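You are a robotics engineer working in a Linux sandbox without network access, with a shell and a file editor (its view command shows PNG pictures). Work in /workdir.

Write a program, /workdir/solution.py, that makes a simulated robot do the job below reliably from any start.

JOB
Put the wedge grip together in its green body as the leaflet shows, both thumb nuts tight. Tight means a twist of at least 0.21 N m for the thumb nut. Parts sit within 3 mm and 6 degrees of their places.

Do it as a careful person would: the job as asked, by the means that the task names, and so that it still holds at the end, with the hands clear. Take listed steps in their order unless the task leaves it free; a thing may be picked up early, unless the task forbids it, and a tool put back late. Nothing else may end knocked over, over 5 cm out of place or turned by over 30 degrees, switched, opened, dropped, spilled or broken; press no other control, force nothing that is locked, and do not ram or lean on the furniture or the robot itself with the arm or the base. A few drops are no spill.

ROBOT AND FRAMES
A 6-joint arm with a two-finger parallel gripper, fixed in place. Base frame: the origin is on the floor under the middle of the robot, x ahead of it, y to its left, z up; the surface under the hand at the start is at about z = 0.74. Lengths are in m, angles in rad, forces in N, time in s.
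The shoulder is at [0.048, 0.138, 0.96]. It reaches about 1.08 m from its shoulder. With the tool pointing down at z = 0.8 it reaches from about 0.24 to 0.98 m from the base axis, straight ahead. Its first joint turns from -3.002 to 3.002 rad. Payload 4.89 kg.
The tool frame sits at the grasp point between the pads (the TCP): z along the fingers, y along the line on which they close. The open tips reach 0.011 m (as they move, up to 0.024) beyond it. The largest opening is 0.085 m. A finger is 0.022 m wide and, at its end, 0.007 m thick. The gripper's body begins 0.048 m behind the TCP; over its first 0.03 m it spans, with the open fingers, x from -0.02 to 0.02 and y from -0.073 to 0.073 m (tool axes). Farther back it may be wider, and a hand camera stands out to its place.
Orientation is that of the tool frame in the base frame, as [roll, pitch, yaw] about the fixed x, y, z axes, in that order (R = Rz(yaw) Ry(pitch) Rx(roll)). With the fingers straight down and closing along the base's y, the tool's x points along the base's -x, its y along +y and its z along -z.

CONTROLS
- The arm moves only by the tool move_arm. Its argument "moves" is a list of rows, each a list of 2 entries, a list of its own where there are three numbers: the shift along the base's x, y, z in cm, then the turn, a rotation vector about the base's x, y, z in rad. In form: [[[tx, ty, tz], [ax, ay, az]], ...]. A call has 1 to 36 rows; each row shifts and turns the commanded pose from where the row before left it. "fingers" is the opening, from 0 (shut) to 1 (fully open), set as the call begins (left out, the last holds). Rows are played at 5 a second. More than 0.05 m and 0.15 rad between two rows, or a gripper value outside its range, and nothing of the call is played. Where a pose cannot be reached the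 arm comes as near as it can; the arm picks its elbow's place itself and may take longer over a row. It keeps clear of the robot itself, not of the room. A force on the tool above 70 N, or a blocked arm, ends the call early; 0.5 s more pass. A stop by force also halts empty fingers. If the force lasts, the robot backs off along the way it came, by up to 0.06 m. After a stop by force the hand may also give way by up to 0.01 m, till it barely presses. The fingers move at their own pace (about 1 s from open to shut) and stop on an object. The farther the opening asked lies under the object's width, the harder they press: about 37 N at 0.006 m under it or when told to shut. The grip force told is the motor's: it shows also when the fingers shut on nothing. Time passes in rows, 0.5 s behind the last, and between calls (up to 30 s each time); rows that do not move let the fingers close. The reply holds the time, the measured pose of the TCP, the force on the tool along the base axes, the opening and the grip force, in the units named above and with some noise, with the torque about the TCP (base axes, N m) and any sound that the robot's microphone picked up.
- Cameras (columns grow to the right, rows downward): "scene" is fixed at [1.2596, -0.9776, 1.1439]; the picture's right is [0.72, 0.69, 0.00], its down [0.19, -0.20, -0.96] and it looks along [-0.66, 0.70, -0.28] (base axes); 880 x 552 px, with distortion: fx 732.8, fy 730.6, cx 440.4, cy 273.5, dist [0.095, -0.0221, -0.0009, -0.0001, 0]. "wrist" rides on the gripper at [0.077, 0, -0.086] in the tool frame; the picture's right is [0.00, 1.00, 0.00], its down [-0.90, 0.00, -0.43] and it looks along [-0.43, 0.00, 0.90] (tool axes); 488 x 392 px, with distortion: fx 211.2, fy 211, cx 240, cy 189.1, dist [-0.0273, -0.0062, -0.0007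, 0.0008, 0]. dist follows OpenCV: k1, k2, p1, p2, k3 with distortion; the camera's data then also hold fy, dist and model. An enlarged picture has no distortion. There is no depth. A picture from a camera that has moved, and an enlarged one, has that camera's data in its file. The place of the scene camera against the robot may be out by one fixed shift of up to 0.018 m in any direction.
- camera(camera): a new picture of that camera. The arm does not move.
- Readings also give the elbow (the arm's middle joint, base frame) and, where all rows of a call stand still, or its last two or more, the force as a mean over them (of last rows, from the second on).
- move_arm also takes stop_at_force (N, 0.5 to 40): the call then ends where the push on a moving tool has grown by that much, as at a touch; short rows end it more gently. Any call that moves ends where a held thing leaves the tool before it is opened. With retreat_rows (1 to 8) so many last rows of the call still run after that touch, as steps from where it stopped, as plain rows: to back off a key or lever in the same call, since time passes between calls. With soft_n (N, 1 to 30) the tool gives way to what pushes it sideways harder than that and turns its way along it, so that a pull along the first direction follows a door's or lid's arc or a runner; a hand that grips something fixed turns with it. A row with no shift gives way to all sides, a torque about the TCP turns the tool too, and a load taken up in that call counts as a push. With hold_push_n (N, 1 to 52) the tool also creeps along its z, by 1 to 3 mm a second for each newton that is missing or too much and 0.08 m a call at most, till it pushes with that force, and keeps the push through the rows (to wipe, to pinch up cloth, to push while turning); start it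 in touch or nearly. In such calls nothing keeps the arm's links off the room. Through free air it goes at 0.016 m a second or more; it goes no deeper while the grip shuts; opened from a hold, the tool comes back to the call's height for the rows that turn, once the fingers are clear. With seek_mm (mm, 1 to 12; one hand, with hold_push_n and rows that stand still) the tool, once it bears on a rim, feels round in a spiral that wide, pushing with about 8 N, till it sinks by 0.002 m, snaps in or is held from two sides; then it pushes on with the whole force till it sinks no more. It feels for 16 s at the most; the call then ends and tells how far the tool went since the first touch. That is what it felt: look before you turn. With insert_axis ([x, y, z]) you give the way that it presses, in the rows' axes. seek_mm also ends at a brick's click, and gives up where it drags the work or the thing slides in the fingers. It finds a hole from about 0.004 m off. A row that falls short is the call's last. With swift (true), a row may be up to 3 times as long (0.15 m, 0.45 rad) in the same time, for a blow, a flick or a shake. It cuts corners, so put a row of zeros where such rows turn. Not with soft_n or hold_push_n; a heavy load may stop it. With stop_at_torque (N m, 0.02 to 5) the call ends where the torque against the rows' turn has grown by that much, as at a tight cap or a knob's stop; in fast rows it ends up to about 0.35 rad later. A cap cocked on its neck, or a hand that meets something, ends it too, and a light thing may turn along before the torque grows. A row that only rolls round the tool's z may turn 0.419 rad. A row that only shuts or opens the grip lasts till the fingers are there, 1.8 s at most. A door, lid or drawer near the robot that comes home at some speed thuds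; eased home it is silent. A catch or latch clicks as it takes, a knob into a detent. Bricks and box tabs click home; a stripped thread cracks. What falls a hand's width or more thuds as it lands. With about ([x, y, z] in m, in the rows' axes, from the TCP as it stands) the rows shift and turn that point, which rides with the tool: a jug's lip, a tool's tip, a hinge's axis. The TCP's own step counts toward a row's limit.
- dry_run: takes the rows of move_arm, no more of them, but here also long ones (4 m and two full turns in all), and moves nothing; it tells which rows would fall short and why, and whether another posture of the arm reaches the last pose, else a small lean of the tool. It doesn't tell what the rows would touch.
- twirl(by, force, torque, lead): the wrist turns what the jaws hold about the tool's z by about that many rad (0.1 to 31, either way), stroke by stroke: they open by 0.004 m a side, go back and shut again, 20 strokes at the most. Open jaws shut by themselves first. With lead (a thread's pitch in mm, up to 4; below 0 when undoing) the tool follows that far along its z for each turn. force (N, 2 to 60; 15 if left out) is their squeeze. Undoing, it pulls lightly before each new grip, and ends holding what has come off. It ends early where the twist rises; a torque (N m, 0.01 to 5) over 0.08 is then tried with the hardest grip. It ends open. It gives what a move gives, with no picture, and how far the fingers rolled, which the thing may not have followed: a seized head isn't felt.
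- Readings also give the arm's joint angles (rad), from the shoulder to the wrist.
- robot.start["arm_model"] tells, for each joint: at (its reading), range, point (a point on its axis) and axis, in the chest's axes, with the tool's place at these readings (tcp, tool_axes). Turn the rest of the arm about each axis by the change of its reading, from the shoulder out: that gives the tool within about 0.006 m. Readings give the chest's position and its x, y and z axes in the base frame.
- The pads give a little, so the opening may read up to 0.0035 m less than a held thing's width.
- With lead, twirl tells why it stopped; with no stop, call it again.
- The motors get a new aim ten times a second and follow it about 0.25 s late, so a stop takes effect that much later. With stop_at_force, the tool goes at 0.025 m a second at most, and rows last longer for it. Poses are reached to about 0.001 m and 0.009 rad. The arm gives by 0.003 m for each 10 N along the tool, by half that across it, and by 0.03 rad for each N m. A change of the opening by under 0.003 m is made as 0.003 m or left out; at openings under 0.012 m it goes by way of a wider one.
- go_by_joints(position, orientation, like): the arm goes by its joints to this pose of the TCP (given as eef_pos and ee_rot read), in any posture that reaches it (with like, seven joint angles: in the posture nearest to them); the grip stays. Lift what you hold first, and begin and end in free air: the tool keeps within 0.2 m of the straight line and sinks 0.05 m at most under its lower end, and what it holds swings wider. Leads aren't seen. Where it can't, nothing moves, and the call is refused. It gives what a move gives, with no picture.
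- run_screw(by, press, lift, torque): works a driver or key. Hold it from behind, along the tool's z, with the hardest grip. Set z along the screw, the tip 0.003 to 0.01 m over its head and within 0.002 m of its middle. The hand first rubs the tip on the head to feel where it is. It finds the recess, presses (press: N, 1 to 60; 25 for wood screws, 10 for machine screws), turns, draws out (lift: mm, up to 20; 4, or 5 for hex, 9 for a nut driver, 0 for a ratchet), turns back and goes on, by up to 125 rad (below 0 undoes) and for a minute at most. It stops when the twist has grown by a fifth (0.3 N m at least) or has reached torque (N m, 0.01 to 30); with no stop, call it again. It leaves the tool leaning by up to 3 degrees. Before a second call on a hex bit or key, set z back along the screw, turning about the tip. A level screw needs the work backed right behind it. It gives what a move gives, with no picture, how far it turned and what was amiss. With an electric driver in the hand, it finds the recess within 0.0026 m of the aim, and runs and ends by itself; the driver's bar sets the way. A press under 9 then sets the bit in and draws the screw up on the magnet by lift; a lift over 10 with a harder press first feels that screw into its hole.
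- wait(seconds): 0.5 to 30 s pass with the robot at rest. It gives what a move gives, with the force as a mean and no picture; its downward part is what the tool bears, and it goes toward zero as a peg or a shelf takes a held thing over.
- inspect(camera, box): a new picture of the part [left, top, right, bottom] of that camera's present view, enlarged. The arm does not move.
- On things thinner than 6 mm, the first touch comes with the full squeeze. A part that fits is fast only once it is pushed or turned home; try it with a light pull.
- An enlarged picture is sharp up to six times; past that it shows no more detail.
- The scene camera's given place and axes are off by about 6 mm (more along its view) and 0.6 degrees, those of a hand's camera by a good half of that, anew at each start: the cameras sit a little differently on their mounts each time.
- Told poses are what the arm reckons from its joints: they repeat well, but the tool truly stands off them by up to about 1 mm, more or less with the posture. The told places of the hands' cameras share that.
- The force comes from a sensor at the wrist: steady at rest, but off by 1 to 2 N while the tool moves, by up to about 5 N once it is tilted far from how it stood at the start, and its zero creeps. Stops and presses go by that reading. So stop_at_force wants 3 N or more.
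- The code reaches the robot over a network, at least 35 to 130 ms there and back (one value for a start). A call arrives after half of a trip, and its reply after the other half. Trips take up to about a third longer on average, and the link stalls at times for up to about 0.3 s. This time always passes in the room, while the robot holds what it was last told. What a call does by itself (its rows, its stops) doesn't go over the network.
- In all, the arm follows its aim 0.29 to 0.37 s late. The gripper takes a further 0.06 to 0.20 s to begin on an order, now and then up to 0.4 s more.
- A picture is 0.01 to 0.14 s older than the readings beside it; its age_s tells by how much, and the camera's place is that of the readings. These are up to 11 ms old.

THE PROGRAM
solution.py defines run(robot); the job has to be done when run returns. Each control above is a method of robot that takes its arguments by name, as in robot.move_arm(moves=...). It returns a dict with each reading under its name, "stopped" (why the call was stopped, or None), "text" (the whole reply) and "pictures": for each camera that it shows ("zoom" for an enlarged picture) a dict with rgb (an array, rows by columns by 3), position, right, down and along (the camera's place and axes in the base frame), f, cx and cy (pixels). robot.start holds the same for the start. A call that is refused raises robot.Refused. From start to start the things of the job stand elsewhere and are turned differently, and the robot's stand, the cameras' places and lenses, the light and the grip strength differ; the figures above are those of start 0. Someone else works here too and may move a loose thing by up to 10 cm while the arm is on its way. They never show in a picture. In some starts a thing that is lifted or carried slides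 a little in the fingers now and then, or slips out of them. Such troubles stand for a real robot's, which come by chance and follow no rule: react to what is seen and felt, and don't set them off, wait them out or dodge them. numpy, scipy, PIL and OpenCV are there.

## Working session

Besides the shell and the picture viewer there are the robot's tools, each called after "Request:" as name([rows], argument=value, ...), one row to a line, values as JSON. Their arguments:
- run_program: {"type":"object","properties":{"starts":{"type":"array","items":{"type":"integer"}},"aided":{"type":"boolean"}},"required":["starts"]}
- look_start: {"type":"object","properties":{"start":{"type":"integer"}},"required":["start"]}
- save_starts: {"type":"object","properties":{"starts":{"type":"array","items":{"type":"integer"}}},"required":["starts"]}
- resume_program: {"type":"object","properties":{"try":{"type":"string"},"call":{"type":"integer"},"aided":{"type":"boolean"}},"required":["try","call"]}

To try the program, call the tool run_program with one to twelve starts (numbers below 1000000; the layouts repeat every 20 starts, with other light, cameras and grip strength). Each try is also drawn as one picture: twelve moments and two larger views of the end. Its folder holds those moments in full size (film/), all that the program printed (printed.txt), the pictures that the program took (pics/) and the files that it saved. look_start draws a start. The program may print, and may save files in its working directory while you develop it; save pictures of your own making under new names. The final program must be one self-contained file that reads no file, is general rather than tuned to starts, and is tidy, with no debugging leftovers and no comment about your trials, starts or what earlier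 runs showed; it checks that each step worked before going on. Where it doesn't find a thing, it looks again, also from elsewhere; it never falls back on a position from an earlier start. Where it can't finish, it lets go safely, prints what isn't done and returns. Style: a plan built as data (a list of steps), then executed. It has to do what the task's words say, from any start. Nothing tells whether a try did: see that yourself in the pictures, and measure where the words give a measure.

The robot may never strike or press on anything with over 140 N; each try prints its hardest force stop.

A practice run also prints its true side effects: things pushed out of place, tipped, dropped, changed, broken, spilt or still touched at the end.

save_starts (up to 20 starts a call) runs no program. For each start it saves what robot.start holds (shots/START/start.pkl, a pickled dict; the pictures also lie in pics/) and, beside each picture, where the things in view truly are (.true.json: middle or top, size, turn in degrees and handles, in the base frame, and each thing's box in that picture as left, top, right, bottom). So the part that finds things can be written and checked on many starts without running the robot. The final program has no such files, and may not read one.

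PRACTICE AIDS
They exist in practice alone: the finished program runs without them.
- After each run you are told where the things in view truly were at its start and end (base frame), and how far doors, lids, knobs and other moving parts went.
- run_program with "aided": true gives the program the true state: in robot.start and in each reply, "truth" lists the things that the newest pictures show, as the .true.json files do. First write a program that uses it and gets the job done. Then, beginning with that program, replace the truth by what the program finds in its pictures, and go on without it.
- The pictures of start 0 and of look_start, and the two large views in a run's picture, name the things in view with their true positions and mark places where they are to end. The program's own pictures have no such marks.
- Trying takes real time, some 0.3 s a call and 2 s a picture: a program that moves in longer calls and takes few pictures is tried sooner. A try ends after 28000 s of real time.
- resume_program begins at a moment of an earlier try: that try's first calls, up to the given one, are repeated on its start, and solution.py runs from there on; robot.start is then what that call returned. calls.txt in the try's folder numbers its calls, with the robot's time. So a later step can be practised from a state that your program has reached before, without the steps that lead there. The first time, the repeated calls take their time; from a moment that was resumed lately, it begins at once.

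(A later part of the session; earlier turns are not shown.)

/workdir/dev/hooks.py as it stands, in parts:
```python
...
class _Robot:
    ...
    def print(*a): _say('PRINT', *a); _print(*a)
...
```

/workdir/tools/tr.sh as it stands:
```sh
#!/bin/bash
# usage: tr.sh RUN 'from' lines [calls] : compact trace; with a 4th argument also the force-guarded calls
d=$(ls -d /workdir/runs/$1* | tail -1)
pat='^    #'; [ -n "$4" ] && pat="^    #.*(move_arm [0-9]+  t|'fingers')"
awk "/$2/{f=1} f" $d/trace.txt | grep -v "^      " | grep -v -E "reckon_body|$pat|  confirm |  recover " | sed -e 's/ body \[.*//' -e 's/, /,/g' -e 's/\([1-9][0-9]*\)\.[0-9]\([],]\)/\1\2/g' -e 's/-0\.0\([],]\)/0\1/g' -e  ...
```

Request:
run_program(starts=[131,132,133,134,135,136,137,138,139])

```text
start 131: the program ran to its end; ended at 1331 s after 526 calls; force stops 0; side effects: none; picture: runs/034_start131/film.png
truly, at the start (base frame, m): pusher block middle [0.792, 0.15, 0.765], turned 147.0 degrees; jaw carrier middle [0.889, 0.192, 0.765], turned -33.0 degrees; toothed jaw middle [1.009, 0.316, 0.748], turned 60.0 degrees; jaw carrier middle [0.741, 0.061, 0.757], turned 63.0 degrees; toothed jaw middle [0.725, 0.26, 0.748], turned -5.0 degrees; guide pin middle [0.428, 0.491, 0.773], turned 135.0 degrees; keeper plate middle [0.542, 0.62, 0.76], turned -45.0 degrees; guide pin middle [0.385, 0.534, 0.773], turned 135.0 degrees; keeper plate middle [0.49, 0.568, 0.76], turned 135.0 degrees; thumb nut middle [0.471, 0.663, 0.758], turned 65.0 degrees; thumb nut middle [0.392, 0.626, 0.758], turned 135.0 degrees; wedge grip leaflet middle [0.432, 0.265, 0.873], turned 131.0 degrees; grip body middle [0.636, 0.424, 0.774], turned 135.0 degrees; pin board middle [0.449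, 0.598, 0.754], turned 135.0 degrees
truly, at the end (base frame, m): pusher block middle [0.614, 0.403, 0.773], turned 135.0 degrees; jaw carrier middle [0.668, 0.406, 0.773], turned -45.0 degrees; toothed jaw middle [0.654, 0.421, 0.779], turned -46.0 degrees; jaw carrier middle [0.619, 0.456, 0.773], turned 135.0 degrees; toothed jaw middle [0.634, 0.442, 0.779], turned 135.0 degrees; guide pin middle [0.667, 0.409, 0.781], turned 100.0 degrees; keeper plate middle [0.685, 0.389, 0.793], turned -45.0 degrees; guide pin middle [0.622, 0.454, 0.781], turned 8.0 degrees; keeper plate middle [0.602, 0.473, 0.793], turned 135.0 degrees; thumb nut middle [0.588, 0.487, 0.806], turned 40.0 degrees; thumb nut middle [0.699, 0.376, 0.806], turned 35.0 degrees; grip body middle [0.636, 0.424, 0.774], turned 135.0 degrees; jaw board middle [0.847, 0.233, 0.744], turned 147.0 degrees; wedge grip leaflet middle [0.432, 0.265, 0.873], turned 131.0 degrees; pin board middle [0.449, 0.597, 0.754], turned 135.0 degrees
right guide pin: the arm was stopped on its way (stopped in row 10: the held thing left the tool; the commanded pose is now the measured one)
right guide pin: the arm was stopped on its way (stopped in row 12: the held thing left the tool; the commanded pose is now the measured one)
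left guide pin: the guide pin has left the fingers
left thumb nut: the fingers shut to 0.000 m on the thumb nut
left thumb nut: the thumb nut was not where it had been seen
the wedge grip is together

start 132: the program ran to its end; ended at 865 s after 333 calls; force stops 0; side effects: none; picture: runs/034_start132/film.png
truly, at the start (base frame, m): pusher block middle [0.633, 0.11, 0.765], turned -35.0 degrees; jaw carrier middle [0.771, 0.117, 0.765], turned -45.0 degrees; toothed jaw middle [0.853, 0.29, 0.759], turned 77.0 degrees; jaw carrier middle [0.806, 0.207, 0.765], turned 93.0 degrees; toothed jaw middle [0.935, 0.178, 0.759], turned 10.0 degrees; guide pin middle [0.357, 0.421, 0.773], turned 135.0 degrees; keeper plate middle [0.472, 0.55, 0.76], turned -45.0 degrees; guide pin middle [0.315, 0.463, 0.773], turned 135.0 degrees; keeper plate middle [0.419, 0.497, 0.76], turned 135.0 degrees; thumb nut middle [0.385, 0.619, 0.758], turned 135.0 degrees; thumb nut middle [0.327, 0.587, 0.758], turned -56.0 degrees; wedge grip leaflet middle [0.374, 0.17, 0.873], turned 136.0 degrees; grip body middle [0.565, 0.353, 0.774], turned 135.0 degrees; jaw board middle [0.739, 0.166, 0.744], turned 135.0 degrees; pin board middle [0.378, 0.527, 0.754], turned 135.0 degrees
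truly, at the end (base frame, m): pusher block middle [0.543, 0.331, 0.773], turned 135.0 degrees; jaw carrier middle [0.598, 0.336, 0.773], turned -45.0 degrees; toothed jaw middle [0.563, 0.371, 0.779], turned 135.0 degrees; jaw carrier middle [0.549, 0.385, 0.773], turned 135.0 degrees; toothed jaw middle [0.583, 0.35, 0.779], turned -44.0 degrees; guide pin middle [0.596, 0.338, 0.781], turned 45.0 degrees; keeper plate middle [0.614, 0.319, 0.793], turned -45.0 degrees; guide pin middle [0.55, 0.383, 0.781], turned 45.0 degrees; keeper plate middle [0.53, 0.402, 0.793], turned 135.0 degrees; thumb nut middle [0.518, 0.416, 0.806], turned 54.0 degrees; thumb nut middle [0.628, 0.305, 0.806], turned -170.0 degrees; grip body middle [0.565, 0.353, 0.774], turned 135.0 degrees; jaw board middle [0.739, 0.166, 0.744], turned 135.0 degrees; wedge grip leaflet middle [0.374, 0.17, 0.873], turned 136.0 degrees; pin board middle [0.378, 0.527, 0.754], turned 135.0 degrees
the wedge grip is together

start 133: the program ran to its end; ended at 918 s after 349 calls; force stops 0; side effects: none; picture: runs/034_start133/film.png
truly, at the start (base frame, m): pusher block middle [0.871, 0.231, 0.765], turned -22.0 degrees; jaw carrier middle [0.807, 0.152, 0.765], turned -45.0 degrees; toothed jaw middle [0.588, -0.022, 0.759], turned 179.0 degrees; jaw carrier middle [0.725, 0.234, 0.765], turned 135.0 degrees; toothed jaw middle [0.822, 0.038, 0.759], turned -2.0 degrees; guide pin middle [0.392, 0.456, 0.773], turned 135.0 degrees; keeper plate middle [0.507, 0.585, 0.76], turned -45.0 degrees; guide pin middle [0.35, 0.499, 0.773], turned 135.0 degrees; keeper plate middle [0.455, 0.532, 0.76], turned 135.0 degrees; thumb nut middle [0.382, 0.635, 0.758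], turned -96.0 degrees; thumb nut middle [0.357, 0.59, 0.758], turned 135.0 degrees; blue t-shirt middle [0.216, 0.688, 0.79], its own corners (two of the hem, then the upper outer ends) [[0.254, 0.59, 0.746], [0.245, 0.624, 0.745], [0.312, 0.648, 0.774], [0.302, 0.639, 0.748]], the middle of its top edge [0.191, 0.742, 0.825], 12% lying open; laundry tub middle [0.217, 0.695, 0.78], turned 135.0 degrees; pin board middle [0.414, 0.562, 0.754], turned 135.0 degrees; wedge grip leaflet middle [0.422, 0.198, 0.873], turned 135.0 degrees
truly, at the end (base frame, m): pusher block middle [0.579, 0.367, 0.773], turned -45.0 degrees; jaw carrier middle [0.633, 0.371, 0.773], turned -45.0 degrees; toothed jaw middle [0.619, 0.386, 0.779], turned -45.0 degrees; jaw carrier middle [0.584, 0.421, 0.773], turned 135.0 degrees; toothed jaw middle [0.599, 0.406, 0.779], turned 135.0 degrees; guide pin middle [0.631, 0.374, 0.781], turned 46.0 degrees; keeper plate middle [0.65, 0.354, 0.793], turned -45.0 degrees; guide pin middle [0.586, 0.419, 0.781], turned 44.0 degrees; keeper plate middle [0.567, 0.438, 0.793], turned 135.0 degrees; thumb nut middle [0.663, 0.341, 0.806], turned -78.0 degrees; thumb nut middle [0.553, 0.451, 0.806], turned 65.0 degrees; grip body middle [0.601, 0.389, 0.774], turned 135.0 degrees; jaw board middle [0.774, 0.202, 0.744], turned 135.0 degrees; wedge grip leaflet middle [0.422, 0.198, 0.873], turned 135.0 degrees; pin board middle [0.414, 0.562, 0.754], turned 135.0 degrees
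right keeper plate: the arm was stopped on its way (stopped in row 10: the held thing left the tool; the commanded pose is now the measured one)
the wedge grip is together

start 134: the program ran to its end; ended at 807 s after 294 calls; force stops 0; side effects: none; picture: runs/034_start134/film.png
truly, at the start (base frame, m): pusher block middle [0.711, 0.132, 0.765], turned 141.0 degrees; jaw carrier middle [0.842, 0.117, 0.765], turned -45.0 degrees; toothed jaw middle [0.614, 0.204, 0.759], turned -49.0 degrees; jaw carrier middle [0.945, 0.066, 0.757], turned 112.0 degrees; toothed jaw middle [0.787, 0.07, 0.767], turned 90.0 degrees; guide pin middle [0.428, 0.421, 0.773], turned 135.0 degrees; keeper plate middle [0.542, 0.55, 0.76], turned -45.0 degrees; guide pin middle [0.385, 0.463, 0.773], turned 135.0 degrees; keeper plate middle [0.49, 0.497, 0.76], turned 135.0 degrees; thumb nut middle [0.469, 0.607, 0.758], turned 93.0 degrees; thumb nut middle [0.392, 0.555, 0.758], turned 135.0 degrees; wedge grip leaflet middle [0.449, 0.154, 0.873], turned 134.0 degrees; grip body middle [0.636, 0.353, 0.774], turned 135.0 degrees; jaw board middle [0.81, 0.166, 0.744], turned 135.0 degrees
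truly, at the end (base frame, m): pusher block middle [0.614, 0.332, 0.773], turned 135.0 degrees; jaw carrier middle [0.668, 0.336, 0.773], turned -45.0 degrees; toothed jaw middle [0.654, 0.351, 0.779], turned -45.0 degrees; jaw carrier middle [0.619, 0.385, 0.773], turned 135.0 degrees; toothed jaw middle [0.633, 0.37, 0.779], turned 135.0 degrees; guide pin middle [0.621, 0.383, 0.781], turned 58.0 degrees; keeper plate middle [0.685, 0.319, 0.793], turned -45.0 degrees; guide pin middle [0.667, 0.338, 0.781], turned 43.0 degrees; keeper plate middle [0.601, 0.402, 0.793], turned 135.0 degrees; thumb nut middle [0.588, 0.416, 0.806], turned 36.0 degrees; thumb nut middle [0.699, 0.306, 0.806], turned 31.0 degrees; grip body middle [0.636, 0.353, 0.774], turned 135.0 degrees; jaw board middle [0.81, 0.166, 0.744], turned 135.0 degrees; wedge grip leaflet middle [0.449, 0.153, 0.873], turned 134.0 degrees; pin board middle [0.449, 0.527, 0.754], turned 135.0 degrees
the wedge grip is together

start 135: the program ran to its end; ended at 1066 s after 386 calls; force stops 0; side effects: none; picture: runs/034_start135/film.png
truly, at the start (base frame, m): pusher block middle [0.916, 0.009, 0.757], turned 85.0 degrees; jaw carrier middle [0.924, 0.126, 0.765], turned -48.0 degrees; toothed jaw middle [0.924, 0.262, 0.767], turned 166.0 degrees; jaw carrier middle [1.0, 0.205, 0.765], turned -108.0 degrees; toothed jaw middle [0.78, -0.036, 0.759], turned -4.0 degrees; guide pin middle [0.478, 0.415, 0.773], turned 129.0 degrees; keeper plate middle [0.605, 0.531, 0.76], turned -51.0 degrees; guide pin middle [0.44, 0.461, 0.773], turned 129.0 degrees; keeper plate middle [0.548, 0.484, 0.76], turned 129.0 degrees; thumb nut middle [0.487, 0.588, 0.758],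 turned -137.0 degrees; thumb nut middle [0.457, 0.552, 0.758], turned 129.0 degrees; blue t-shirt middle [0.322, 0.652, 0.79], its own corners (two of the hem, then the upper outer ends) [[0.36, 0.555, 0.746], [0.351, 0.589, 0.745], [0.418, 0.612, 0.774], [0.408, 0.604, 0.748]], the middle of its top edge [0.297, 0.707, 0.825], 12% lying open; laundry tub middle [0.323, 0.66, 0.78], turned 135.0 degrees; pin board middle [0.51, 0.518, 0.754], turned 129.0 degrees; wedge grip leaflet middle [0.511, 0.171, 0.873], turned 134.0 degrees
truly, at the end (base frame, m): pusher block middle [0.685, 0.331, 0.773], turned 135.0 degrees; jaw carrier middle [0.739, 0.336, 0.773], turned -45.0 degrees; toothed jaw middle [0.725, 0.351, 0.779], turned -45.0 degrees; jaw carrier middle [0.689, 0.385, 0.773], turned 135.0 degrees; toothed jaw middle [0.704, 0.371, 0.779], turned 135.0 degrees; guide pin middle [0.737, 0.339, 0.781], turned 54.0 degrees; keeper plate middle [0.756, 0.319, 0.793], turned -45.0 degrees; guide pin middle [0.691, 0.383, 0.781], turned 55.0 degrees; keeper plate middle [0.672, 0.403, 0.793], turned 135.0 degrees; thumb nut middle [0.659, 0.416, 0.806], turned 29.0 degrees; thumb nut middle [0.769, 0.306, 0.806], turned -58.0 degrees; grip body middle [0.707, 0.353, 0.774], turned 135.0 degrees; jaw board middle [0.894, 0.177, 0.744], turned 132.0 degrees; wedge grip leaflet middle [0.511, 0.171, 0.873], turned 134.0 degrees; pin board middle [0.51, 0.519, 0.754], turned 129.0 degrees
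right thumb nut: the arm was stopped on its way (stopped in row 21: the held thing left the tool; the commanded pose is now the measured one)
left thumb nut: the thumb nut has left the fingers
the wedge grip is together

start 136: the program ran to its end; ended at 989 s after 370 calls; force stops 0; side effects: none; picture: runs/034_start136/film.png
truly, at the start (base frame, m): pusher block middle [0.688, 0.2, 0.757], turned 127.0 degrees; jaw carrier middle [0.927, 0.113, 0.765], turned -41.0 degrees; toothed jaw middle [1.002, 0.027, 0.759], turned -72.0 degrees; jaw carrier middle [1.03, 0.157, 0.763], turned -139.0 degrees; toothed jaw middle [0.895, 0.027, 0.767], turned -126.0 degrees; guide pin middle [0.517, 0.44, 0.773], turned 135.0 degrees; keeper plate middle [0.632, 0.568, 0.76], turned -45.0 degrees; guide pin middle [0.475, 0.482, 0.773], turned 135.0 degrees; keeper plate middle [0.58, 0.516, 0.76], turned 135.0 degrees; thumb nut middle [0.541, 0.65, 0.758], turned 171.0 degrees; thumb nut middle [0.492, 0.608, 0.758], turned -23.0 degrees; wedge grip leaflet middle [0.517, 0.158, 0.873], turned 136.0 degrees; jaw board middle [0.891, 0.16, 0.744], turned 139.0 degrees; grip body middle [0.707, 0.353, 0.774], turned 135.0 degrees
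truly, at the end (base frame, m): pusher block middle [0.686, 0.332, 0.773], turned 135.0 degrees; jaw carrier middle [0.739, 0.336, 0.773], turned -46.0 degrees; toothed jaw middle [0.725, 0.351, 0.779], turned -45.0 degrees; jaw carrier middle [0.69, 0.386, 0.773], turned 135.0 degrees; toothed jaw middle [0.704, 0.371, 0.779], turned 135.0 degrees; guide pin middle [0.692, 0.383, 0.781], turned 62.0 degrees; keeper plate middle [0.756, 0.319, 0.793], turned -45.0 degrees; guide pin middle [0.737, 0.338, 0.781], turned 48.0 degrees; keeper plate middle [0.673, 0.403, 0.793], turned 135.0 degrees; thumb nut middle [0.659, 0.416, 0.806], turned 117.0 degrees; thumb nut middle [0.769, 0.306, 0.806], turned -155.0 degrees; grip body middle [0.707, 0.353, 0.774], turned 135.0 degrees; jaw board middle [0.891, 0.16, 0.744], turned 139.0 degrees; wedge grip leaflet middle [0.516, 0.161, 0.873], turned 136.0 degrees; pin board middle [0.539, 0.546, 0.754], turned 135.0 degrees
left toothed jaw: there is no clear way for the toothed jaw
right thumb nut: the arm was stopped on its way (stopped in row 6: the held thing left the tool; the commanded pose is now the measured one)
the wedge grip is together

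start 137: the program ran to its end; ended at 887 s after 312 calls; force stops 0; side effects: none; picture: runs/034_start137/film.png
truly, at the start (base frame, m): pusher block middle [0.704, 0.114, 0.763], turned -174.0 degrees; jaw carrier middle [0.808, 0.191, 0.765], turned -36.0 degrees; toothed jaw middle [0.85, 0.116, 0.748], turned 92.0 degrees; jaw carrier middle [0.856, 0.249, 0.765], turned 60.0 degrees; toothed jaw middle [0.641, 0.241, 0.765], turned -121.0 degrees; guide pin middle [0.357, 0.492, 0.773], turned 135.0 degrees; keeper plate middle [0.471, 0.62, 0.76], turned -45.0 degrees; guide pin middle [0.315, 0.534, 0.773], turned 135.0 degrees; keeper plate middle [0.419, 0.568, 0.76], turned 135.0 degrees; thumb nut middle [0.385, 0.69, 0.758], turned 135.0 degrees; thumb nut middle [0.322, 0.626, 0.758], turned 135.0 degrees; wedge grip leaflet middle [0.39, 0.24, 0.873], turned 135.0 degrees; pin board middle [0.378, 0.598, 0.754], turned 135.0 degrees; grip body middle [0.565, 0.424, 0.774], turned 135.0 degrees; blue t-shirt middle [0.18, 0.723, 0.79], its own corners (two of the hem, then the upper outer ends) [[0.219, 0.626, 0.746], [0.21, 0.659, 0.745], [0.277, 0.683, 0.774], [0.266, 0.675, 0.748]], the middle of its top edge [0.155, 0.777, 0.825], 12% lying open; laundry tub middle [0.182, 0.73, 0.78], turned 135.0 degrees
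truly, at the end (base frame, m): pusher block middle [0.544, 0.403, 0.773], turned 135.0 degrees; jaw carrier middle [0.598, 0.407, 0.773], turned -45.0 degrees; toothed jaw middle [0.584, 0.422, 0.779], turned -46.0 degrees; jaw carrier middle [0.548, 0.456, 0.773], turned 135.0 degrees; toothed jaw middle [0.563, 0.441, 0.779], turned 135.0 degrees; guide pin middle [0.55, 0.454, 0.781], turned 47.0 degrees; keeper plate middle [0.53, 0.473, 0.793], turned 135.0 degrees; guide pin middle [0.596, 0.409, 0.781], turned 44.0 degrees; keeper plate middle [0.614, 0.39, 0.793], turned -45.0 degrees; thumb nut middle [0.628, 0.376, 0.806], turned 37.0 degrees; thumb nut middle [0.518, 0.487, 0.806], turned 63.0 degrees; grip body middle [0.565, 0.424, 0.774], turned 135.0 degrees; jaw board middle [0.768, 0.234, 0.744], turned 144.0 degrees; wedge grip leaflet middle [0.39, 0.239, 0.873], turned 135.0 degrees; pin board middle [0.378, 0.598, 0.754], turned 135.0 degrees
the wedge grip is together

start 138: the program ran to its end; ended at 838 s after 313 calls; force stops 0; side effects: none; picture: runs/034_start138/film.png
truly, at the start (base frame, m): pusher block middle [0.713, 0.158, 0.765], turned 5.0 degrees; jaw carrier middle [0.843, 0.075, 0.765], turned -55.0 degrees; toothed jaw middle [0.79, 0.031, 0.767], turned -68.0 degrees; jaw carrier middle [0.635, -0.075, 0.757], turned -14.0 degrees; toothed jaw middle [0.927, 0.098, 0.767], turned 4.0 degrees; guide pin middle [0.381, 0.374, 0.773], turned 133.0 degrees; keeper plate middle [0.5, 0.499, 0.76], turned -47.0 degrees; guide pin middle [0.34, 0.418, 0.773], turned 133.0 degrees; keeper plate middle [0.446, 0.448, 0.76], turned 133.0 degrees; thumb nut middle [0.417, 0.571, 0.758], turned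 133.0 degrees; thumb nut middle [0.342, 0.527, 0.758], turned -78.0 degrees; pin board middle [0.406, 0.48, 0.754], turned 133.0 degrees; wedge grip leaflet middle [0.404, 0.13, 0.873], turned 134.0 degrees; grip body middle [0.601, 0.318, 0.774], turned 135.0 degrees; blue t-shirt middle [0.216, 0.617, 0.79], its own corners (two of the hem, then the upper outer ends) [[0.254, 0.519, 0.746], [0.245, 0.553, 0.745], [0.312, 0.577, 0.774], [0.302, 0.568, 0.748]], the middle of its top edge [0.191, 0.671, 0.825], 12% lying open; laundry tub middle [0.217, 0.624, 0.78], turned 135.0 degrees
truly, at the end (base frame, m): pusher block middle [0.579, 0.296, 0.773], turned -45.0 degrees; jaw carrier middle [0.633, 0.301, 0.773], turned -45.0 degrees; toothed jaw middle [0.598, 0.336, 0.779], turned 135.0 degrees; jaw carrier middle [0.583, 0.35, 0.773], turned 135.0 degrees; toothed jaw middle [0.619, 0.316, 0.779], turned -45.0 degrees; guide pin middle [0.63, 0.303, 0.781], turned 56.0 degrees; keeper plate middle [0.65, 0.283, 0.793], turned -45.0 degrees; guide pin middle [0.585, 0.348, 0.781], turned 44.0 degrees; keeper plate middle [0.566, 0.367, 0.793], turned 135.0 degrees; thumb nut middle [0.553, 0.38, 0.806], turned 57.0 degrees; thumb nut middle [0.663, 0.27, 0.806], turned 146.0 degrees; grip body middle [0.601, 0.318, 0.774], turned 135.0 degrees; jaw board middle [0.819, 0.129, 0.744], turned 125.0 degrees; wedge grip leaflet middle [0.404, 0.13, 0.873], turned 134.0 degrees; pin board middle [0.406, 0.48, 0.754], turned 133.0 degrees
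the wedge grip is together

start 139: the program ran to its end; ended at 945 s after 343 calls; force stops 0; side effects: none; picture: runs/034_start139/film.png
truly, at the start (base frame, m): pusher block middle [0.386, -0.499, 0.757], turned 121.0 degrees; jaw carrier middle [0.596, -0.485, 0.765], turned -111.0 degrees; toothed jaw middle [0.467, -0.245, 0.759], turned 165.0 degrees; jaw carrier middle [0.748, -0.537, 0.762], turned -144.0 degrees; toothed jaw middle [0.711, -0.459, 0.767], turned 144.0 degrees; guide pin middle [0.507, 0.052, 0.773], turned 87.0 degrees; keeper plate middle [0.68, 0.052, 0.76], turned -93.0 degrees; guide pin middle [0.511, 0.112, 0.773], turned 87.0 degrees; keeper plate middle [0.606, 0.056, 0.76], turned 87.0 degrees; thumb nut middle [0.644, 0.16, 0.758], turned -172.0 degrees; thumb nut middle [0.585, 0.167, 0.758], turned 87.0 degrees; wedge grip leaflet middle [0.334, -0.191, 0.873], turned 90.0 degrees; grip body middle [0.599, -0.15, 0.774], turned 90.0 degrees
truly, at the end (base frame, m): pusher block middle [0.569, -0.15, 0.773], turned 90.0 degrees; jaw carrier middle [0.61, -0.185, 0.773], turned -90.0 degrees; toothed jaw middle [0.61, -0.165, 0.779], turned -91.0 degrees; jaw carrier middle [0.61, -0.116, 0.773], turned 90.0 degrees; toothed jaw middle [0.61, -0.136, 0.779], turned 90.0 degrees; guide pin middle [0.61, -0.183, 0.781], turned 12.0 degrees; keeper plate middle [0.61, -0.21, 0.793], turned -90.0 degrees; guide pin middle [0.61, -0.119, 0.781], turned -3.0 degrees; keeper plate middle [0.61, -0.091, 0.793], turned 90.0 degrees; thumb nut middle [0.61, -0.072, 0.806], turned 134.0 degrees; thumb nut middle [0.61, -0.228, 0.806], turned -47.0 degrees; grip body middle [0.599, -0.15, 0.774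], turned 90.0 degrees; wedge grip leaflet middle [0.337, -0.192, 0.873], turned 90.0 degrees; jaw board middle [0.628, -0.435, 0.744], turned 69.0 degrees; pin board middle [0.601, 0.106, 0.754], turned 87.0 degrees
the wedge grip is together
```

```bash
cd /workdir; W=190 tools/tr.sh 034_start136 'STEP left toothed' 34 c; for d in runs/034_*; do echo "$d maxoff $(grep SEAT $d/trace.txt | sed 's/.*off \[\(.*\)\] deg \([0-9.]*\) views \[\(.*\)\].*/\1;\2;\3/' | python3 -c "
import sys
r=[l.strip().split(';') for l in sys.stdin]
print(max(abs(float(x)) for a,_,_ in r for x in a.split(',')), 'looks', max(len(v.split(',')) for _,_,v in r))") $(grep -o 'hardest press[^N]*N' $d/trace.txt | tail -1) seek $(grep -c seek_mm $d/trace.txt) setdowns $(grep -c ' set_down ' $d/trace.txt) drag $(grep -c draw_out $d/trace.txt) $(grep -m1 -o 'scene [TF][a-z]*' $d/trace.txt) cpu $(grep -o '\[[0-9.]*s #' $d/trace.txt | tr -d '[s#' | sort -n | tail -1) $(grep -m1 ' survey ' $d/trace.txt | grep -o 'pics [0-9]*')"; done
```

```text
STEP left toothed jaw # 160
  choose [1.8s #160] cost 0.56 seats False w 16 open 30 rel 30 pick [993,25,771][180,15,-161] end [763,469,772][-180,15,-148]
  examine [0.0s #162] True toothed jaw [1002,25,759][0.0,0.0,-72] views [74] [0.86] 
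  examine [0.1s #165] True toothed jaw [1002,26,759][0,0.0,-72] views [74,75] [0.64,0.7] 
    #167 move_arm 17 {6} t 323.3 [994,24,772] F [0.1,0.4,0.0] w 0.0293 0.1 
  reach_round [0.3s #167] cost 0.56 seats False w 16 open 30 rel 30 pick [994,24,772][180,15,-162] end [763,469,772][-180,15,-148]
    #169 move_arm 12 {18} t 328.4 [994,24,812] F [-0.2,0.3,-1] w 0.0155 43.3 
  set_down TROUBLE there is no clear way for the toothed jaw
PRINT left toothed jaw: there is no clear way for the toothed jaw
    #171 move_arm 7 {18} t 333.4 [993,24,831] F [-0.2,0.4,-1] w 0.0155 42.8 
  look_at_grip [0.3s #174] grip [-4,-1,14][165,-0.1,-91] views [76,77] [0.51,0.81] 
    #176 move_arm 11 {4} t 342.9 [763,471,772] F [0.1,0.5,1] w 0.0155 42.7  8: touch
    #178 move_arm 15 {12} t 348.4 [749,466,825] F [0.0,0.2,-0.5] w 0.0295 0.1 
  set_down [0.5s #178] 
  choose [0.2s #178] cost 0.45 seats True w 40 open 54 rel 48 pick [769,476,794][179,-0.4,107] end [722,353,814][179,0.1,134]
  examine [0.1s #180] True toothed jaw [772,472,759][0.0,0.0,-73] views [78] [0.81] 
  examine [0.1s #183] True toothed jaw [771,472,759][0.0,0.0,-73] views [78,79] [0.65,0.88] 
    #185 move_arm 17 {6} t 362.1 [770,477,793] F [0.2,0.0,0.2] w 0.0535 0.0 
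  reach_round [0.5s #185] cost 0.45 seats True w 40 open 54 rel 48 pick [770,477,794][180,0,106] end [722,353,814][179,0.1,134]
    #187 move_arm 12 {18} t 367.9 [770,477,833] F [-0.2,0.3,-1] w 0.04 41.3 
  look_at_grip [0.4s #191] grip [-4,-0.1,34][-179,0.0,179] views [81,82] [0.73,0.8] 
  look_at_grip [0.4s #195] grip [-5,-0.2,34][-179,0,179] views [84,85] [0.8,0.82] 
    #197 move_arm 10 {8} t 377.7 [722,353,813] F [0.1,0.1,1] w 0.04 41.5 
  insert [1.3s #197] height -0.1
    #199 move_arm 15 {12} t 383.1 [722,353,866] F [0.0,0.3,0.0] w 0.0485 0.1 
  SEAT left toothed jaw off [-0.3,-0.8,0] deg 0.3 views [86,87] 
STEP right guide pin # 201
  choose [0.7s #201] cost 0.32 seats True w 10 open 24 rel 18 pick [472,480,807][-180,0,-137] end [688,386,816][179,0.1,135]
  choose [0.9s #201] cost 0.32 seats True w 10 open 24 rel 18 pick [514,438,807][-180,0.0,-150] end [688,386,816][179,0.1,135]
  examine [0.0s #203] True guide pin [517,438,772][0.0,0,-0.5] views [88] [0.82] 
  examine [0.1s #206] True guide pin [517,439,772][0.0,0.0,-1] views [88,89] [0.49,0.84] 
    #208 move_arm 17 {6} t 399.1 [514,438,806] F [0.3,0.1,0.2] w 0.0245 0.1 
  reach_round [0.5s #208] cost 0.32 seats True w 10 open 24 rel 18 pick [514,438,807][180,0,-151] end [688,386,816][179,0.1,135]
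    #210 move_arm 12 {18} t 404.5 [514,438,846] F [0.0,0.4,-0.6] w 0.01 42.8 
runs/034_start131 maxoff 0.8 looks 2  seek 0 setdowns 6 drag 1 scene True cpu 98.3  pics 29
runs/034_start132 maxoff 0.9 looks 2  seek 0 setdowns 1 drag 0 scene True cpu 76.2  pics 26
runs/034_start133 maxoff 0.9 looks 2  seek 0 setdowns 1 drag 0 scene True cpu 41.7  pics 25
runs/034_start134 maxoff 0.9 looks 2  seek 0 setdowns 0 drag 0 scene True cpu 47.0  pics 25
runs/034_start135 maxoff 0.9 looks 2  seek 0 setdowns 2 drag 0 scene True cpu 139.5  pics 32
runs/034_start136 maxoff 1.0 looks 2  seek 0 setdowns 4 drag 0 scene True cpu 79.2  pics 26
runs/034_start137 maxoff 1.0 looks 2  seek 0 setdowns 1 drag 0 scene True cpu 55.8  pics 25
runs/034_start138 maxoff 0.7 looks 2  seek 0 setdowns 1 drag 0 scene True cpu 45.3  pics 27
runs/034_start139 maxoff 0.4 looks 2  seek 0 setdowns 3 drag 0 scene True cpu 57.2  pics 25
```

Request:
run_program(starts=[125])

```text
start 125: the program ran to its end; ended at 1151 s after 440 calls; force stops 0; side effects: none; picture: runs/035_start125/film.png
truly, at the start (base frame, m): pusher block middle [0.86, 0.3, 0.765], turned -149.0 degrees; jaw carrier middle [0.842, 0.188, 0.765], turned -45.0 degrees; toothed jaw middle [1.024, 0.297, 0.759], turned 165.0 degrees; jaw carrier middle [0.936, 0.381, 0.757], turned 113.0 degrees; toothed jaw middle [0.702, 0.101, 0.759], turned -135.0 degrees; guide pin middle [0.428, 0.492, 0.773], turned 135.0 degrees; keeper plate middle [0.542, 0.62, 0.76], turned -45.0 degrees; guide pin middle [0.385, 0.534, 0.773], turned 135.0 degrees; keeper plate middle [0.49, 0.568, 0.76], turned 135.0 degrees; thumb nut middle [0.416, 0.675, 0.758], turned 60.0 degrees; thumb nut middle [0.392, 0.626, 0.758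], turned 135.0 degrees; pin board middle [0.449, 0.598, 0.754], turned 135.0 degrees; blue t-shirt middle [0.251, 0.723, 0.79], its own corners (two of the hem, then the upper outer ends) [[0.289, 0.626, 0.746], [0.28, 0.659, 0.745], [0.347, 0.683, 0.774], [0.337, 0.675, 0.748]], the middle of its top edge [0.226, 0.777, 0.825], 12% lying open; laundry tub middle [0.252, 0.73, 0.78], turned 135.0 degrees; wedge grip leaflet middle [0.469, 0.229, 0.873], turned 133.0 degrees; grip body middle [0.636, 0.424, 0.774], turned 135.0 degrees
truly, at the end (base frame, m): pusher block middle [0.614, 0.403, 0.773], turned 135.0 degrees; jaw carrier middle [0.668, 0.407, 0.773], turned -45.0 degrees; toothed jaw middle [0.654, 0.421, 0.779], turned -45.0 degrees; jaw carrier middle [0.619, 0.456, 0.773], turned 135.0 degrees; toothed jaw middle [0.634, 0.441, 0.779], turned 135.0 degrees; guide pin middle [0.666, 0.409, 0.781], turned 41.0 degrees; keeper plate middle [0.685, 0.39, 0.793], turned -45.0 degrees; guide pin middle [0.621, 0.454, 0.781], turned 47.0 degrees; keeper plate middle [0.602, 0.473, 0.793], turned 135.0 degrees; thumb nut middle [0.699, 0.376, 0.806], turned -87.0 degrees; thumb nut middle [0.588, 0.487, 0.806], turned 65.0 degrees; grip body middle [0.636, 0.424, 0.774], turned 135.0 degrees; jaw board middle [0.81, 0.237, 0.744], turned 135.0 degrees; wedge grip leaflet middle [0.469, 0.229, 0.873], turned 133.0 degrees; pin board middle [0.449, 0.598, 0.754], turned 135.0 degrees
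pusher block: the arm was stopped on its way (stopped in row 20: the held thing left the tool; the commanded pose is now the measured one)
right jaw carrier: the jaw carrier has left the fingers
left toothed jaw: the arm was stopped on its way (stopped in row 7: the held thing left the tool; the commanded pose is now the measured one)
left keeper plate: the arm was stopped on its way (stopped in row 5: the held thing left the tool; the commanded pose is now the measured one)
the wedge grip is together
```

```bash
cd /workdir; cat src/20_models.py src/30_vision.py; python -m pyflakes --version; python -m pycodestyle --version
```

```text
# ---------------------------------------------------------------- the things of the job, in mm
# The body's frame: on the table under its middle, x along it, y toward its back wall, z up.

FLOOR, SLIDE, WALL, BOSS, STUD = 16, 20, 40, 51, 69
AXIS_Y, PIN_X, STUD_X = -10.55, 32, 78
BOARD, SOCKETS = 8, [(-60, 90), (0, 90)]


def body_shape():
    hulls = [box(-100, 100, -55.5, 55.5, 2, FLOOR, 1, 1),
             box(-100, 100, 41.5, 55.5, FLOOR, WALL, 2),
             box(-15.6, 15.6, -55.5, 19.1, FLOOR, SLIDE, 1.2)]
    for side in np.array([(1, 1), (-1, 1)]):
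        hulls += [prism(side * [(34.9, -55.5), (100, -55.5), (100, 41.5), (59.8, 41.5)], FLOOR, WALL, 2),
                  prism(side * rectangle(64, 96, AXIS_Y - 20, AXIS_Y + 20), WALL, BOSS, 1),
                  prism(side * circle(STUD_X, AXIS_Y, 4, 16), BOSS, STUD, 1)]
    return Shape(hulls)


def carrier_shape():
    rim = [(-15.9, -30), (6.4, -30), (21.5, 30), (-15.9, 30), (-15.9, 8.2), (-9.5, 11.9), (-9.5, -11.9), (-15.9, -8.2)]
    pieces = [[(-9.5, -30), rim[1], rim[2], (-9.5, 30)],
              [rim[3], rim[4], rim[5], (-9.5, 30)],
              [rim[6], rim[7], rim[0], (-9.5, -30)]]
    return Shape([prism(piece, -17, 17) for piece in pieces], outline_edges(rim, -17, 17),
                 outline_edges(circle(0, 0, 5.4), -17, 17, hole=True), step=0.8 * MM)


def jaw_shape():
    tongue = [(-2, -6.3), (6.4, -11.45), (6.4, 11.45), (-2, 6.3)]
    return Shape([box(-9.2, 0, -20, 20, -19.5, 19.5, 1, 1), prism(tongue, -19.5, 19.5, 1.2, 1.2)], step=0.8 * MM)


def plate_shape():
    holes = [edge for x, r in ((0, 6), (STUD_X - PIN_X, 4.65))
             for edge in outline_edges(circle(x, 0, r), -2.5, 2.5, hole=True)]
    return Shape([box(-8, 62, -22, 22, -2.5, 2.5)], holes=holes, step=0.8 * MM)


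def nut_shape():
    return Shape([prism(circle(0, 0, 15, 12), -1.5, 10.5), prism(circle(0, 0, 9, 12), -10.5, -1.5)],
                 holes=outline_edges(circle(0, 0, 4.3), -10.5, 10.5, hole=True), step=0.6 * MM)


def leaflet_shape():
    sheet = box(-210, 210, 0, 3, 0, 299).at(pose((0, -0.0963, 0.0053), rot(-np.radians(30) * EX)))
    return Shape([sheet, box(-210, 210, -96, 96, 0, 4)], sheet.edges(), step=3 * MM)


def pin_board_shape():
    rails = [box(x - 4, x + 4, -109, 20, BOARD, BOARD + 10) for x in (-71, -29)]
    sockets = [prism(circle(x, y, 13, 16), BOARD, BOARD + 20) for x, y in SOCKETS]
    return Shape([box(-95, 95, -120, 120, 0, BOARD)] + rails + sockets, step=2 * MM)


BODY, LEAFLET, PIN_BOARD = body_shape(), leaflet_shape(), pin_board_shape()
JAW_BOARD = Shape([box(-95, 95, -125, 125, 0, BOARD)], step=1.5 * MM)
TUB = Shape([box(-105, 105, -145, 145, 0, 80)], step=3 * MM)
RACK = box(-75, -25, -109, 20, 0, BOARD + 10)
WASHING = Shape([prism(rectangle(-105, 105, -145, 145), 80, 155, 40)], step=4 * MM)

OPEN = 0.0853


def tip(width):
    """How far the finger tips reach beyond the TCP at this opening."""
    return np.sqrt(0.0575 ** 2 - (0.037 - (OPEN - width) / 2) ** 2) - 0.0332


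# ---------------------------------------------------------------- pictures

BINS, REACHES = 8, (1, 2, 3, 4, 6, 8, 11, 16, 24)


def has_tint(colours, tint, grey):
    r, g, b = np.moveaxis((colours + np.float32(3)) / np.float32(grey), -1, 0)
    return tint(g, np.log(r / g), np.log(b / g))


class View:
    """One picture without distortion, its camera's place, and the hand that stands in it."""

    def __init__(self, picture, mount, hand=()):
        self.rgb, self.f = picture["rgb"], float(picture["f"])
        self.centre = np.array([picture["cx"], picture["cy"]], float)
        self.whole = "dist" in picture
        if self.whole:
            straight = np.array([[self.f, 0, picture["cx"]], [0, self.f, picture["cy"]], [0, 0, 1]])
            lens = straight.copy()
            lens[1, 1] = picture["fy"]
            maps = cv2.initUndistortRectifyMap(lens, np.array(picture["dist"], float), None, straight,
                                               self.rgb.shape[1::-1], cv2.CV_32FC1)
            self.rgb = cv2.remap(self.rgb, *maps, cv2.INTER_CUBIC, borderMode=cv2.BORDER_REPLICATE)
        u, _, vt = np.linalg.svd(np.c_[picture["right"], picture["down"], picture["along"]])
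        self.told = pose(picture["position"], u @ vt)
        self.mount, self.hand = mount, list(hand)
        self.size = np.array(self.rgb.shape[1::-1])
        self.tone = cv2.GaussianBlur(16 * np.sqrt(self.rgb.astype(np.float32) + 8), (0, 0), 0.7)
        self.responses = {}

    @property
    def T(self):
        return self.told @ self.mount

    @property
    def eye(self):
        return self.T[:3, 3]

    def local(self, points):
        return apply(inv(self.T), points)

    def project(self, points):
        q = self.local(points)
        return q[..., :2] / np.maximum(q[..., 2:], 0.01) * self.f + self.centre

    def on_level(self, pixels, z):
        """Where the rays through these pixels meet the height z."""
        q = (np.asarray(pixels, float) - self.centre) / self.f
        ray = np.concatenate([q, np.ones_like(q[..., :1])], -1) @ self.T[:3, :3].T
        return self.eye + ray * (z - self.eye[2]) / np.minimum(ray[..., 2:], -0.02)

    def scale(self, point):
        """Pixels to the metre at that point."""
        return self.f / max(self.local(point)[2], 0.01)

    def inside(self, pixels, border=1):
        return np.all((pixels >= border) & (pixels < self.size - 1 - border), -1)

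    def sees(self, points, screens=(), border=1):
        """Which points lie in the picture with nothing before them."""
        seen = self.inside(self.project(points), border)
        middle = points.mean(0)
        radius = np.linalg.norm(points - middle, axis=1).max()
        for hull in self.hand + list(screens):
            if hull.in_way(middle, radius, self.eye):
                seen[seen] = ~hull.hides(points[seen], self.eye)
        return seen

    def sample(self, image, points):
        pixels = np.clip(self.project(points).round(), 0, self.size - 1).astype(int)
        return image[..., pixels[:, 1], pixels[:, 0]]

    def tinted(self, tint, grey):
        """Which pixels have that colour."""
        return has_tint(cv2.blur(self.rgb, (3, 3)), tint, grey).astype(np.float32)

    def share(self, tint, grey, points):
        """The share of these points that show that colour."""
        return has_tint(self.sample(np.moveaxis(cv2.blur(self.rgb, (3, 3)), 2, 0), points).T, tint, grey).mean()

    def edges(self):
        """For each direction, how strong an edge runs through each pixel, from 0 to 100."""
        tone = cv2.GaussianBlur(self.tone, (0, 0), 0.6)
        gx, gy = (cv2.Sobel(tone, cv2.CV_32F, *d, scale=1 / 8) for d in ((1, 0), (0, 1)))
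        xx, xy, yy = (cv2.GaussianBlur(np.sum(a, 2), (0, 0), 0.8) for a in (gx * gx, gx * gy, gy * gy))
        sharp = np.hypot(xx - yy, 2 * xy)
        strength, direction = 100 * sharp / (sharp + 16), np.arctan2(2 * xy, xx - yy)
        return [np.uint8(strength * np.maximum(np.cos(direction - 2 * np.pi * b / BINS), 0) ** 2) for b in range(BINS)]

    def response(self, reach):
        """For each direction, by how much edges within so many pixels run that way rather than across it."""
        reach = min(REACHES, key=lambda r: abs(r - reach))
        if reach not in self.responses:
            disc = cv2.getStructuringElement(cv2.MORPH_ELLIPSE, (2 * reach + 1,) * 2)
            maps = np.array([cv2.blur(cv2.dilate(edges, disc), (reach // 2 * 2 + 1,) * 2) for edges in self.edges], np.int8)
            self.responses = dict(list(self.responses.items())[-2:])
            self.responses[reach] = maps - np.roll(maps, BINS // 2, 0) // 2
        return self.responses[reach]

    def trace(self, shape, T, screens=(), most=None):
        """The visible edge points of a shape: in the room, in the picture, their normals there, and their weights."""
        index, rim = shape.visible(T, self.eye, screens, most)
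        points = apply(T, shape.points[index])
        pixels = self.project(points)
        along = self.project(points + shape.step * shape.tangents[index] @ T[:3, :3].T) - pixels
        step = shape.step * self.scale(apply(T, shape.middle))
        weights = np.where(rim, 1.0, 0.4) * np.minimum(2 * np.linalg.norm(along, axis=1) / step, 1) * min(1.5 * step, 1)
        return points, pixels, unit(np.c_[-along[:, 1], along[:, 0]]), weights

    def nearest_edges(self, pixels, normals, spread):
        """Along each normal, the offset to the likeliest edge, and its strength."""
        steps = np.arange(-np.ceil(2 * spread + 2), np.ceil(2 * spread + 2) + 0.1, 0.5)
        along = np.c_[normals[:, 1], -normals[:, 0]]
        line = pixels[:, None] + steps[:, None] * normals[:, None]
        profile = sum(cv2.remap(self.tone, (line + k * along[:, None]).astype(np.float32), None, cv2.INTER_CUBIC,
                                borderMode=cv2.BORDER_REPLICATE) for k in (-1.5, 0, 1.5)) / 3
        slope = np.linalg.norm(profile[:, 2:] - profile[:, :-2], axis=2)
        before, here, after, steps = slope[:, :-2], slope[:, 1:-1], slope[:, 2:], steps[2:-2]
        merit = (here >= after) * (here > before) * np.sqrt(np.maximum(here - 2, 0)) * np.exp(-0.5 * (steps / spread) ** 2)
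        best = np.arange(len(pixels)), merit.argmax(1)
        bend = np.minimum(before[best] - 2 * here[best] + after[best], -1e-6)
        offset = steps[best[1]] + np.clip(0.25 * (before[best] - after[best]) / bend, -0.5, 0.5)
        return offset, np.clip((here[best] - 2) / 6, 0, 1) * (merit[best] > 0)


def sweep(shape, views, poses, shifts, slack, screens=()):
    """How well edges bear out each pose at each shift, give or take the slack: a table of scores."""
    scores, middle = [], apply(poses[0], shape.middle)
    before = [[h for h in view.hand + list(screens) if h.in_way(middle, 1.2 * shape.radius, view.eye)] for view in views]
    for T in poses:
        total, count = np.zeros(len(shifts)), np.zeros(len(shifts))
        for view, hulls in zip(views, before):
            points, _, normals, _ = view.trace(shape, T, hulls, most=200)
            bins = np.round(np.arctan2(normals[:, 1], normals[:, 0]) * BINS / np.pi).astype(int) % BINS
            q = view.local(points).astype(np.float32) + (shifts @ view.T[:3, :3]).astype(np.float32)[:, None]
            zoom = view.f / np.maximum(q[..., 2], 0.01)
            u, v = ((q[..., k] * zoom + (view.centre[k] + 0.5)).astype(int) for k in (0, 1))
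            seen = (u > 0) & (v > 0) & (u < view.size[0]) & (v < view.size[1])
            response = view.response(slack * view.scale(apply(T, shape.middle)))
            total += np.sum(response[bins, v * seen, u * seen] * seen, 1, int) / 100
            count += seen.sum(1)
        scores.append(total / (count + 25))
    return np.array(scores)


def grid(radius, step):
    line = np.arange(-int(radius / step), int(radius / step) + 1) * step
    points = np.array([(x, y, 0) for x in line for y in line])
    return points[np.linalg.norm(points, axis=1) <= radius]


def best_guesses(shape, views, poses, shifts, slack, count, screens=()):
    """The best scoring poses of a sweep that differ from each other."""
    scores = sweep(shape, views, poses, shifts, slack, screens)
    guesses = []
    for i in np.argsort(-scores.max(1)):
        T = shifted(poses[i], shifts[scores[i].argmax()])
        if not any(alike(T, other, 4 * slack, 0.2) for other in guesses):
            guesses.append(T)
        if len(guesses) == count:
            break
    return guesses


def fit(shape, views, T, spreads, give, screens=(), axes=np.eye(3), mount=None):
    """Pulls a shape's edges onto those in the views.

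    spreads: how far to look for an edge, round by round; give: how freely the pose may shift and
    turn along the axes. With a mount, the camera's mount is corrected along with the pose.
    """
    start, n = T, 6 if mount is None else 12
    frame = np.kron(np.eye(4), axes)
    stiffness = (frame / np.square(np.r_[give, [5 * MM] * 3, [0.01] * 3]) @ frame.T)[:n, :n]
    for spread in spreads:
        middle = apply(T, shape.middle)
        rows, misses, weights, widths = [], [], [], []
        for view in views:
            points, pixels, normals, _ = view.trace(shape, T, view.hand + list(screens), most=2500)
            keep = view.inside(pixels, 3)
            if keep.sum() < 5:
                continue
            points, pixels, normals = points[keep], pixels[keep], normals[keep]
            width = max(spread * view.scale(middle), 1.0)
            offset, strength = view.nearest_edges(pixels, normals, width)
            q = view.local(points)
            pull = np.c_[normals, -np.sum(normals * q[:, :2], 1) / q[:, 2]] * view.f / q[:, 2:]
            push = pull @ view.T[:3, :3].T
            rows.append(np.c_[push, np.cross(points - middle, push), -pull, -np.cross(q, pull)])
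            misses.append(offset)
            weights.append(strength)
            widths.append(np.full(len(offset), width))
        if not rows:
            break
        J, miss, weight, width = np.vstack(rows)[:, :n], *map(np.concatenate, (misses, weights, widths))
        strayed = np.r_[middle - apply(start, shape.middle), rotvec(T[:3, :3] @ start[:3, :3].T)]
        if mount is not None:
            strayed = np.r_[strayed, mount[:3, 3], rotvec(mount[:3, :3])]
        step = np.zeros(n)
        for softness in (1.5, 1.0, 0.7, 0.5, 0.4, 0.4):
            w = weight / (1 + ((miss - J @ step) / (softness * width)) ** 2) ** 2 / (4 * width ** 2)
            step = np.linalg.solve((J * w[:, None]).T @ J + stiffness, J.T @ (w * miss) - stiffness @ strayed)
        T = shifted(turned(T, step[3:6], middle), step[:3])
        if mount is not None:
            mount[:] = mount @ pose(step[6:9], rot(step[9:]))
    return T


def support(shape, views, T, screens=(), slack=0.25 * MM):
    """The share of a shape's visible edges that the views bear out, its outline counting most."""
    hits, total = 0.0, 15.0
    for view in views:
        _, pixels, normals, weights = view.trace(shape, T, view.hand + list(screens), most=1500)
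        keep, width = view.inside(pixels, 3), max(slack * view.scale(apply(T, shape.middle)), 0.8)
        if keep.any():
            offset, strength = view.nearest_edges(pixels[keep], normals[keep], width)
            hits += np.minimum(2 * strength, 1) / (1 + (offset / width) ** 4) @ weights[keep]
            total += weights[keep].sum()
    return hits / total


def gleam(view, T, grey, screens):
    """How well a steel pin, whose outline mirrors what is round it, shows by its end face or by a stripe of its length."""
    def stands_out(inner, outer, full):
        a, b = (view.sample(np.moveaxis(view.tone, 2, 0), p.reshape(-1, 3)).T.reshape(p.shape) for p in (inner, outer))
        contrast = np.linalg.norm(a[:, :, None] - b[:, None], axis=3).min(2) * has_tint((a / 16) ** 2 - 8, grey_tint, grey)
        return np.minimum(np.sort(contrast, 1)[:, -3] / full, 1)

    middle, ray = T[:3, 3], unit(view.eye - T[:3, 3])
    axis, facing = T[:3, 2], T[:3, 2] @ ray
    rings = np.stack([apply(T, np.c_[circle(0, 0, r, 16), [25 * np.sign(facing)] * 16] * MM) for r in (1, 2, 2.7, 7)], 1)
    seen = view.sees(rings[:, 2], screens) * (abs(facing) > 0.8 or abs(axis[2]) > 0.95)
    face = stands_out(rings[:, :3], rings[:, 3:], 30) @ seen / (seen.sum() + 2)
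    line = middle + np.outer(np.r_[-38, -34, -21:22:4, 34, 38] * MM, axis)
    rows = line[:, None] + np.outer(np.r_[-3.5:4, -7.5, 7.5] * MM, unit(cross(axis, ray)))
    seen = view.sees(line + 5 * MM * ray, screens)
    stripe = stands_out(rows[:, :-2], rows[:, -2:], 60) * seen
    return max(face, stripe[2:-2].sum() / (seen[2:-2].sum() + 1) - max(stripe[:2].mean(), stripe[-2:].mean()))


def narrowing(start, end=0.25 * MM):
    """Search spreads that shrink from start to end."""
    return list(np.geomspace(start, end, 2 + int(2.2 * np.log(start / end)))) + [end]


def level(shift, turn, lift=1 * MM):
    """The give of a thing that stands flat."""
    return [shift, shift, lift, 0.002, 0.002, turn]


def loose(shift, turn):
    return [shift] * 3 + [turn] * 3
python3.13: No module named pyflakes
python3.13: No module named pycodestyle
```

```bash
cd /workdir; awk 'length>120 {print FILENAME":"FNR": "$0}' src/*.py | sed 's/^src\///; s/:  */: /' | cut -c1-75
```

```text
25_kinds.py:8: return [Grasp(pose(np.array(point) * MM - tip(width * MM) * 
25_kinds.py:46: return [rot(yaw * EZ) @ R for yaw in np.linspace(0, span, i
25_kinds.py:73: for angle, depth, aside in itertools.product(np.arange(24) 
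25_kinds.py:80: found += grasps(point, ahead, across, width, 80 / len(under
25_kinds.py:88: cells = np.stack(np.meshgrid(*(np.arange(a + 0.1 * MM, b, 1
25_kinds.py:107: found += grasps(centre / MM + axes @ (aside, np.mean(ends)
30_vision.py:99: maps = np.array([cv2.blur(cv2.dilate(edges, disc), (reach 
30_vision.py:123: merit = (here >= after) * (here > before) * np.sqrt(np.ma
30_vision.py:133: before = [[h for h in view.hand + list(screens) if h.in_w
30_vision.py:226: """How well a steel pin, whose outline mirrors what is ro
30_vision.py:229: contrast = np.linalg.norm(a[:, :, None] - b[:, None], axi
30_vision.py:234: rings = np.stack([apply(T, np.c_[circle(0, 0, r, 16), [25
40_arm.py:93: upper, fore, link = (np.sin(a) * out + np.cos(a) * EZ for a i
40_arm.py:100: rods = [(shoulder, shoulder + UPPER * upper, 0.0505, 30), (s
40_arm.py:104: return pose(centre + TOOL * z, np.c_[x, cross(z, x), z]), ba
40_arm.py:146: return [pose(A[:3, 3] + s * (B[:3, 3] - A[:3, 3]), rot(s * w
40_arm.py:175: self.aim = self.T if self.reply["stopped"] or strayed else s
40_arm.py:188: """The lowest way to the goal that keeps clear of things, as
40_arm.py:202: """Over T at that height, or back along the tool; drawn in t
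40_arm.py:213: for rise, lift, *back in sorted(itertools.product(rises, lif
50_find.py:63: if len(chosen) < most and view.scale(point) > least and view
50_find.py:93: """The spots, each at the height of what a part would rest o
50_find.py:136: for heading, slant, tilt, more in itertools.product(np.aran
50_find.py:142: hidden = np.any([h.hides(ring, eye) for h in screens if h.i
50_find.py:194: B = fit(BODY, views, B, narrowing(0.005) + [0.25 * MM] * 2,
50_find.py:201: view, mount = self.eyes.take("scene", block(self.body.T @ p
50_find.py:213: T, score = find_standing(shape, wide, spot, grid(0.13, 0.00
50_find.py:216: self.boards[side] = Thing(shape, fit(shape, views, T, narro
50_find.py:230: self.clutter["cloth"] = Thing(Shape([prism(rim, 0, 100, 30)
50_find.py:406: T = fit(part.shape, last, self.settled(part.kind, T, screen
50_find.py:504: heaps = (self.tumbled(kind, views, spot, kind.ups, screens)
50_find.py:537: B, score = find_standing(BODY, views, B[:3, 3], grid(0.11, 
60_grasp.py:29: shut = min(self.arm.hand_gap(S, grasp.width, things) for S 
60_grasp.py:38: if gap > 0.3 * MM and cost + tight < best[0] and self.arm.h
60_grasp.py:61: spots = apply(self.room.body.T, [(x, y, 0) for x in (-0.08,
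60_grasp.py:108: later = np.array([self.onward(part, T, seat) + 5 * alike(p
60_grasp.py:127: for choices, ups, handicap in ((kind.pinch_grasps, nearer,
70_job.py:138: for T, handicap in [(guess, 0)] + [(T, 0.03) for T in best_g
70_job.py:139: T = fit(part.shape, views, T, narrowing(1.5 * MM), [2 * MM, 
70_job.py:167: carriers = [p for p in self.room.parts if p.kind is CARRIER 
70_job.py:179: host.put(fit(host.shape, views + wide, host.T, narrowing(MM)
70_job.py:184: if arm.hand_gap(tool, arm.width, room.things(part)) < -1.2 *
70_job.py:252: """The parts to choose from for a step: one that lies on the
70_job.py:269: move, part = min(((self.planner.choose(part, seat), part) fo
```

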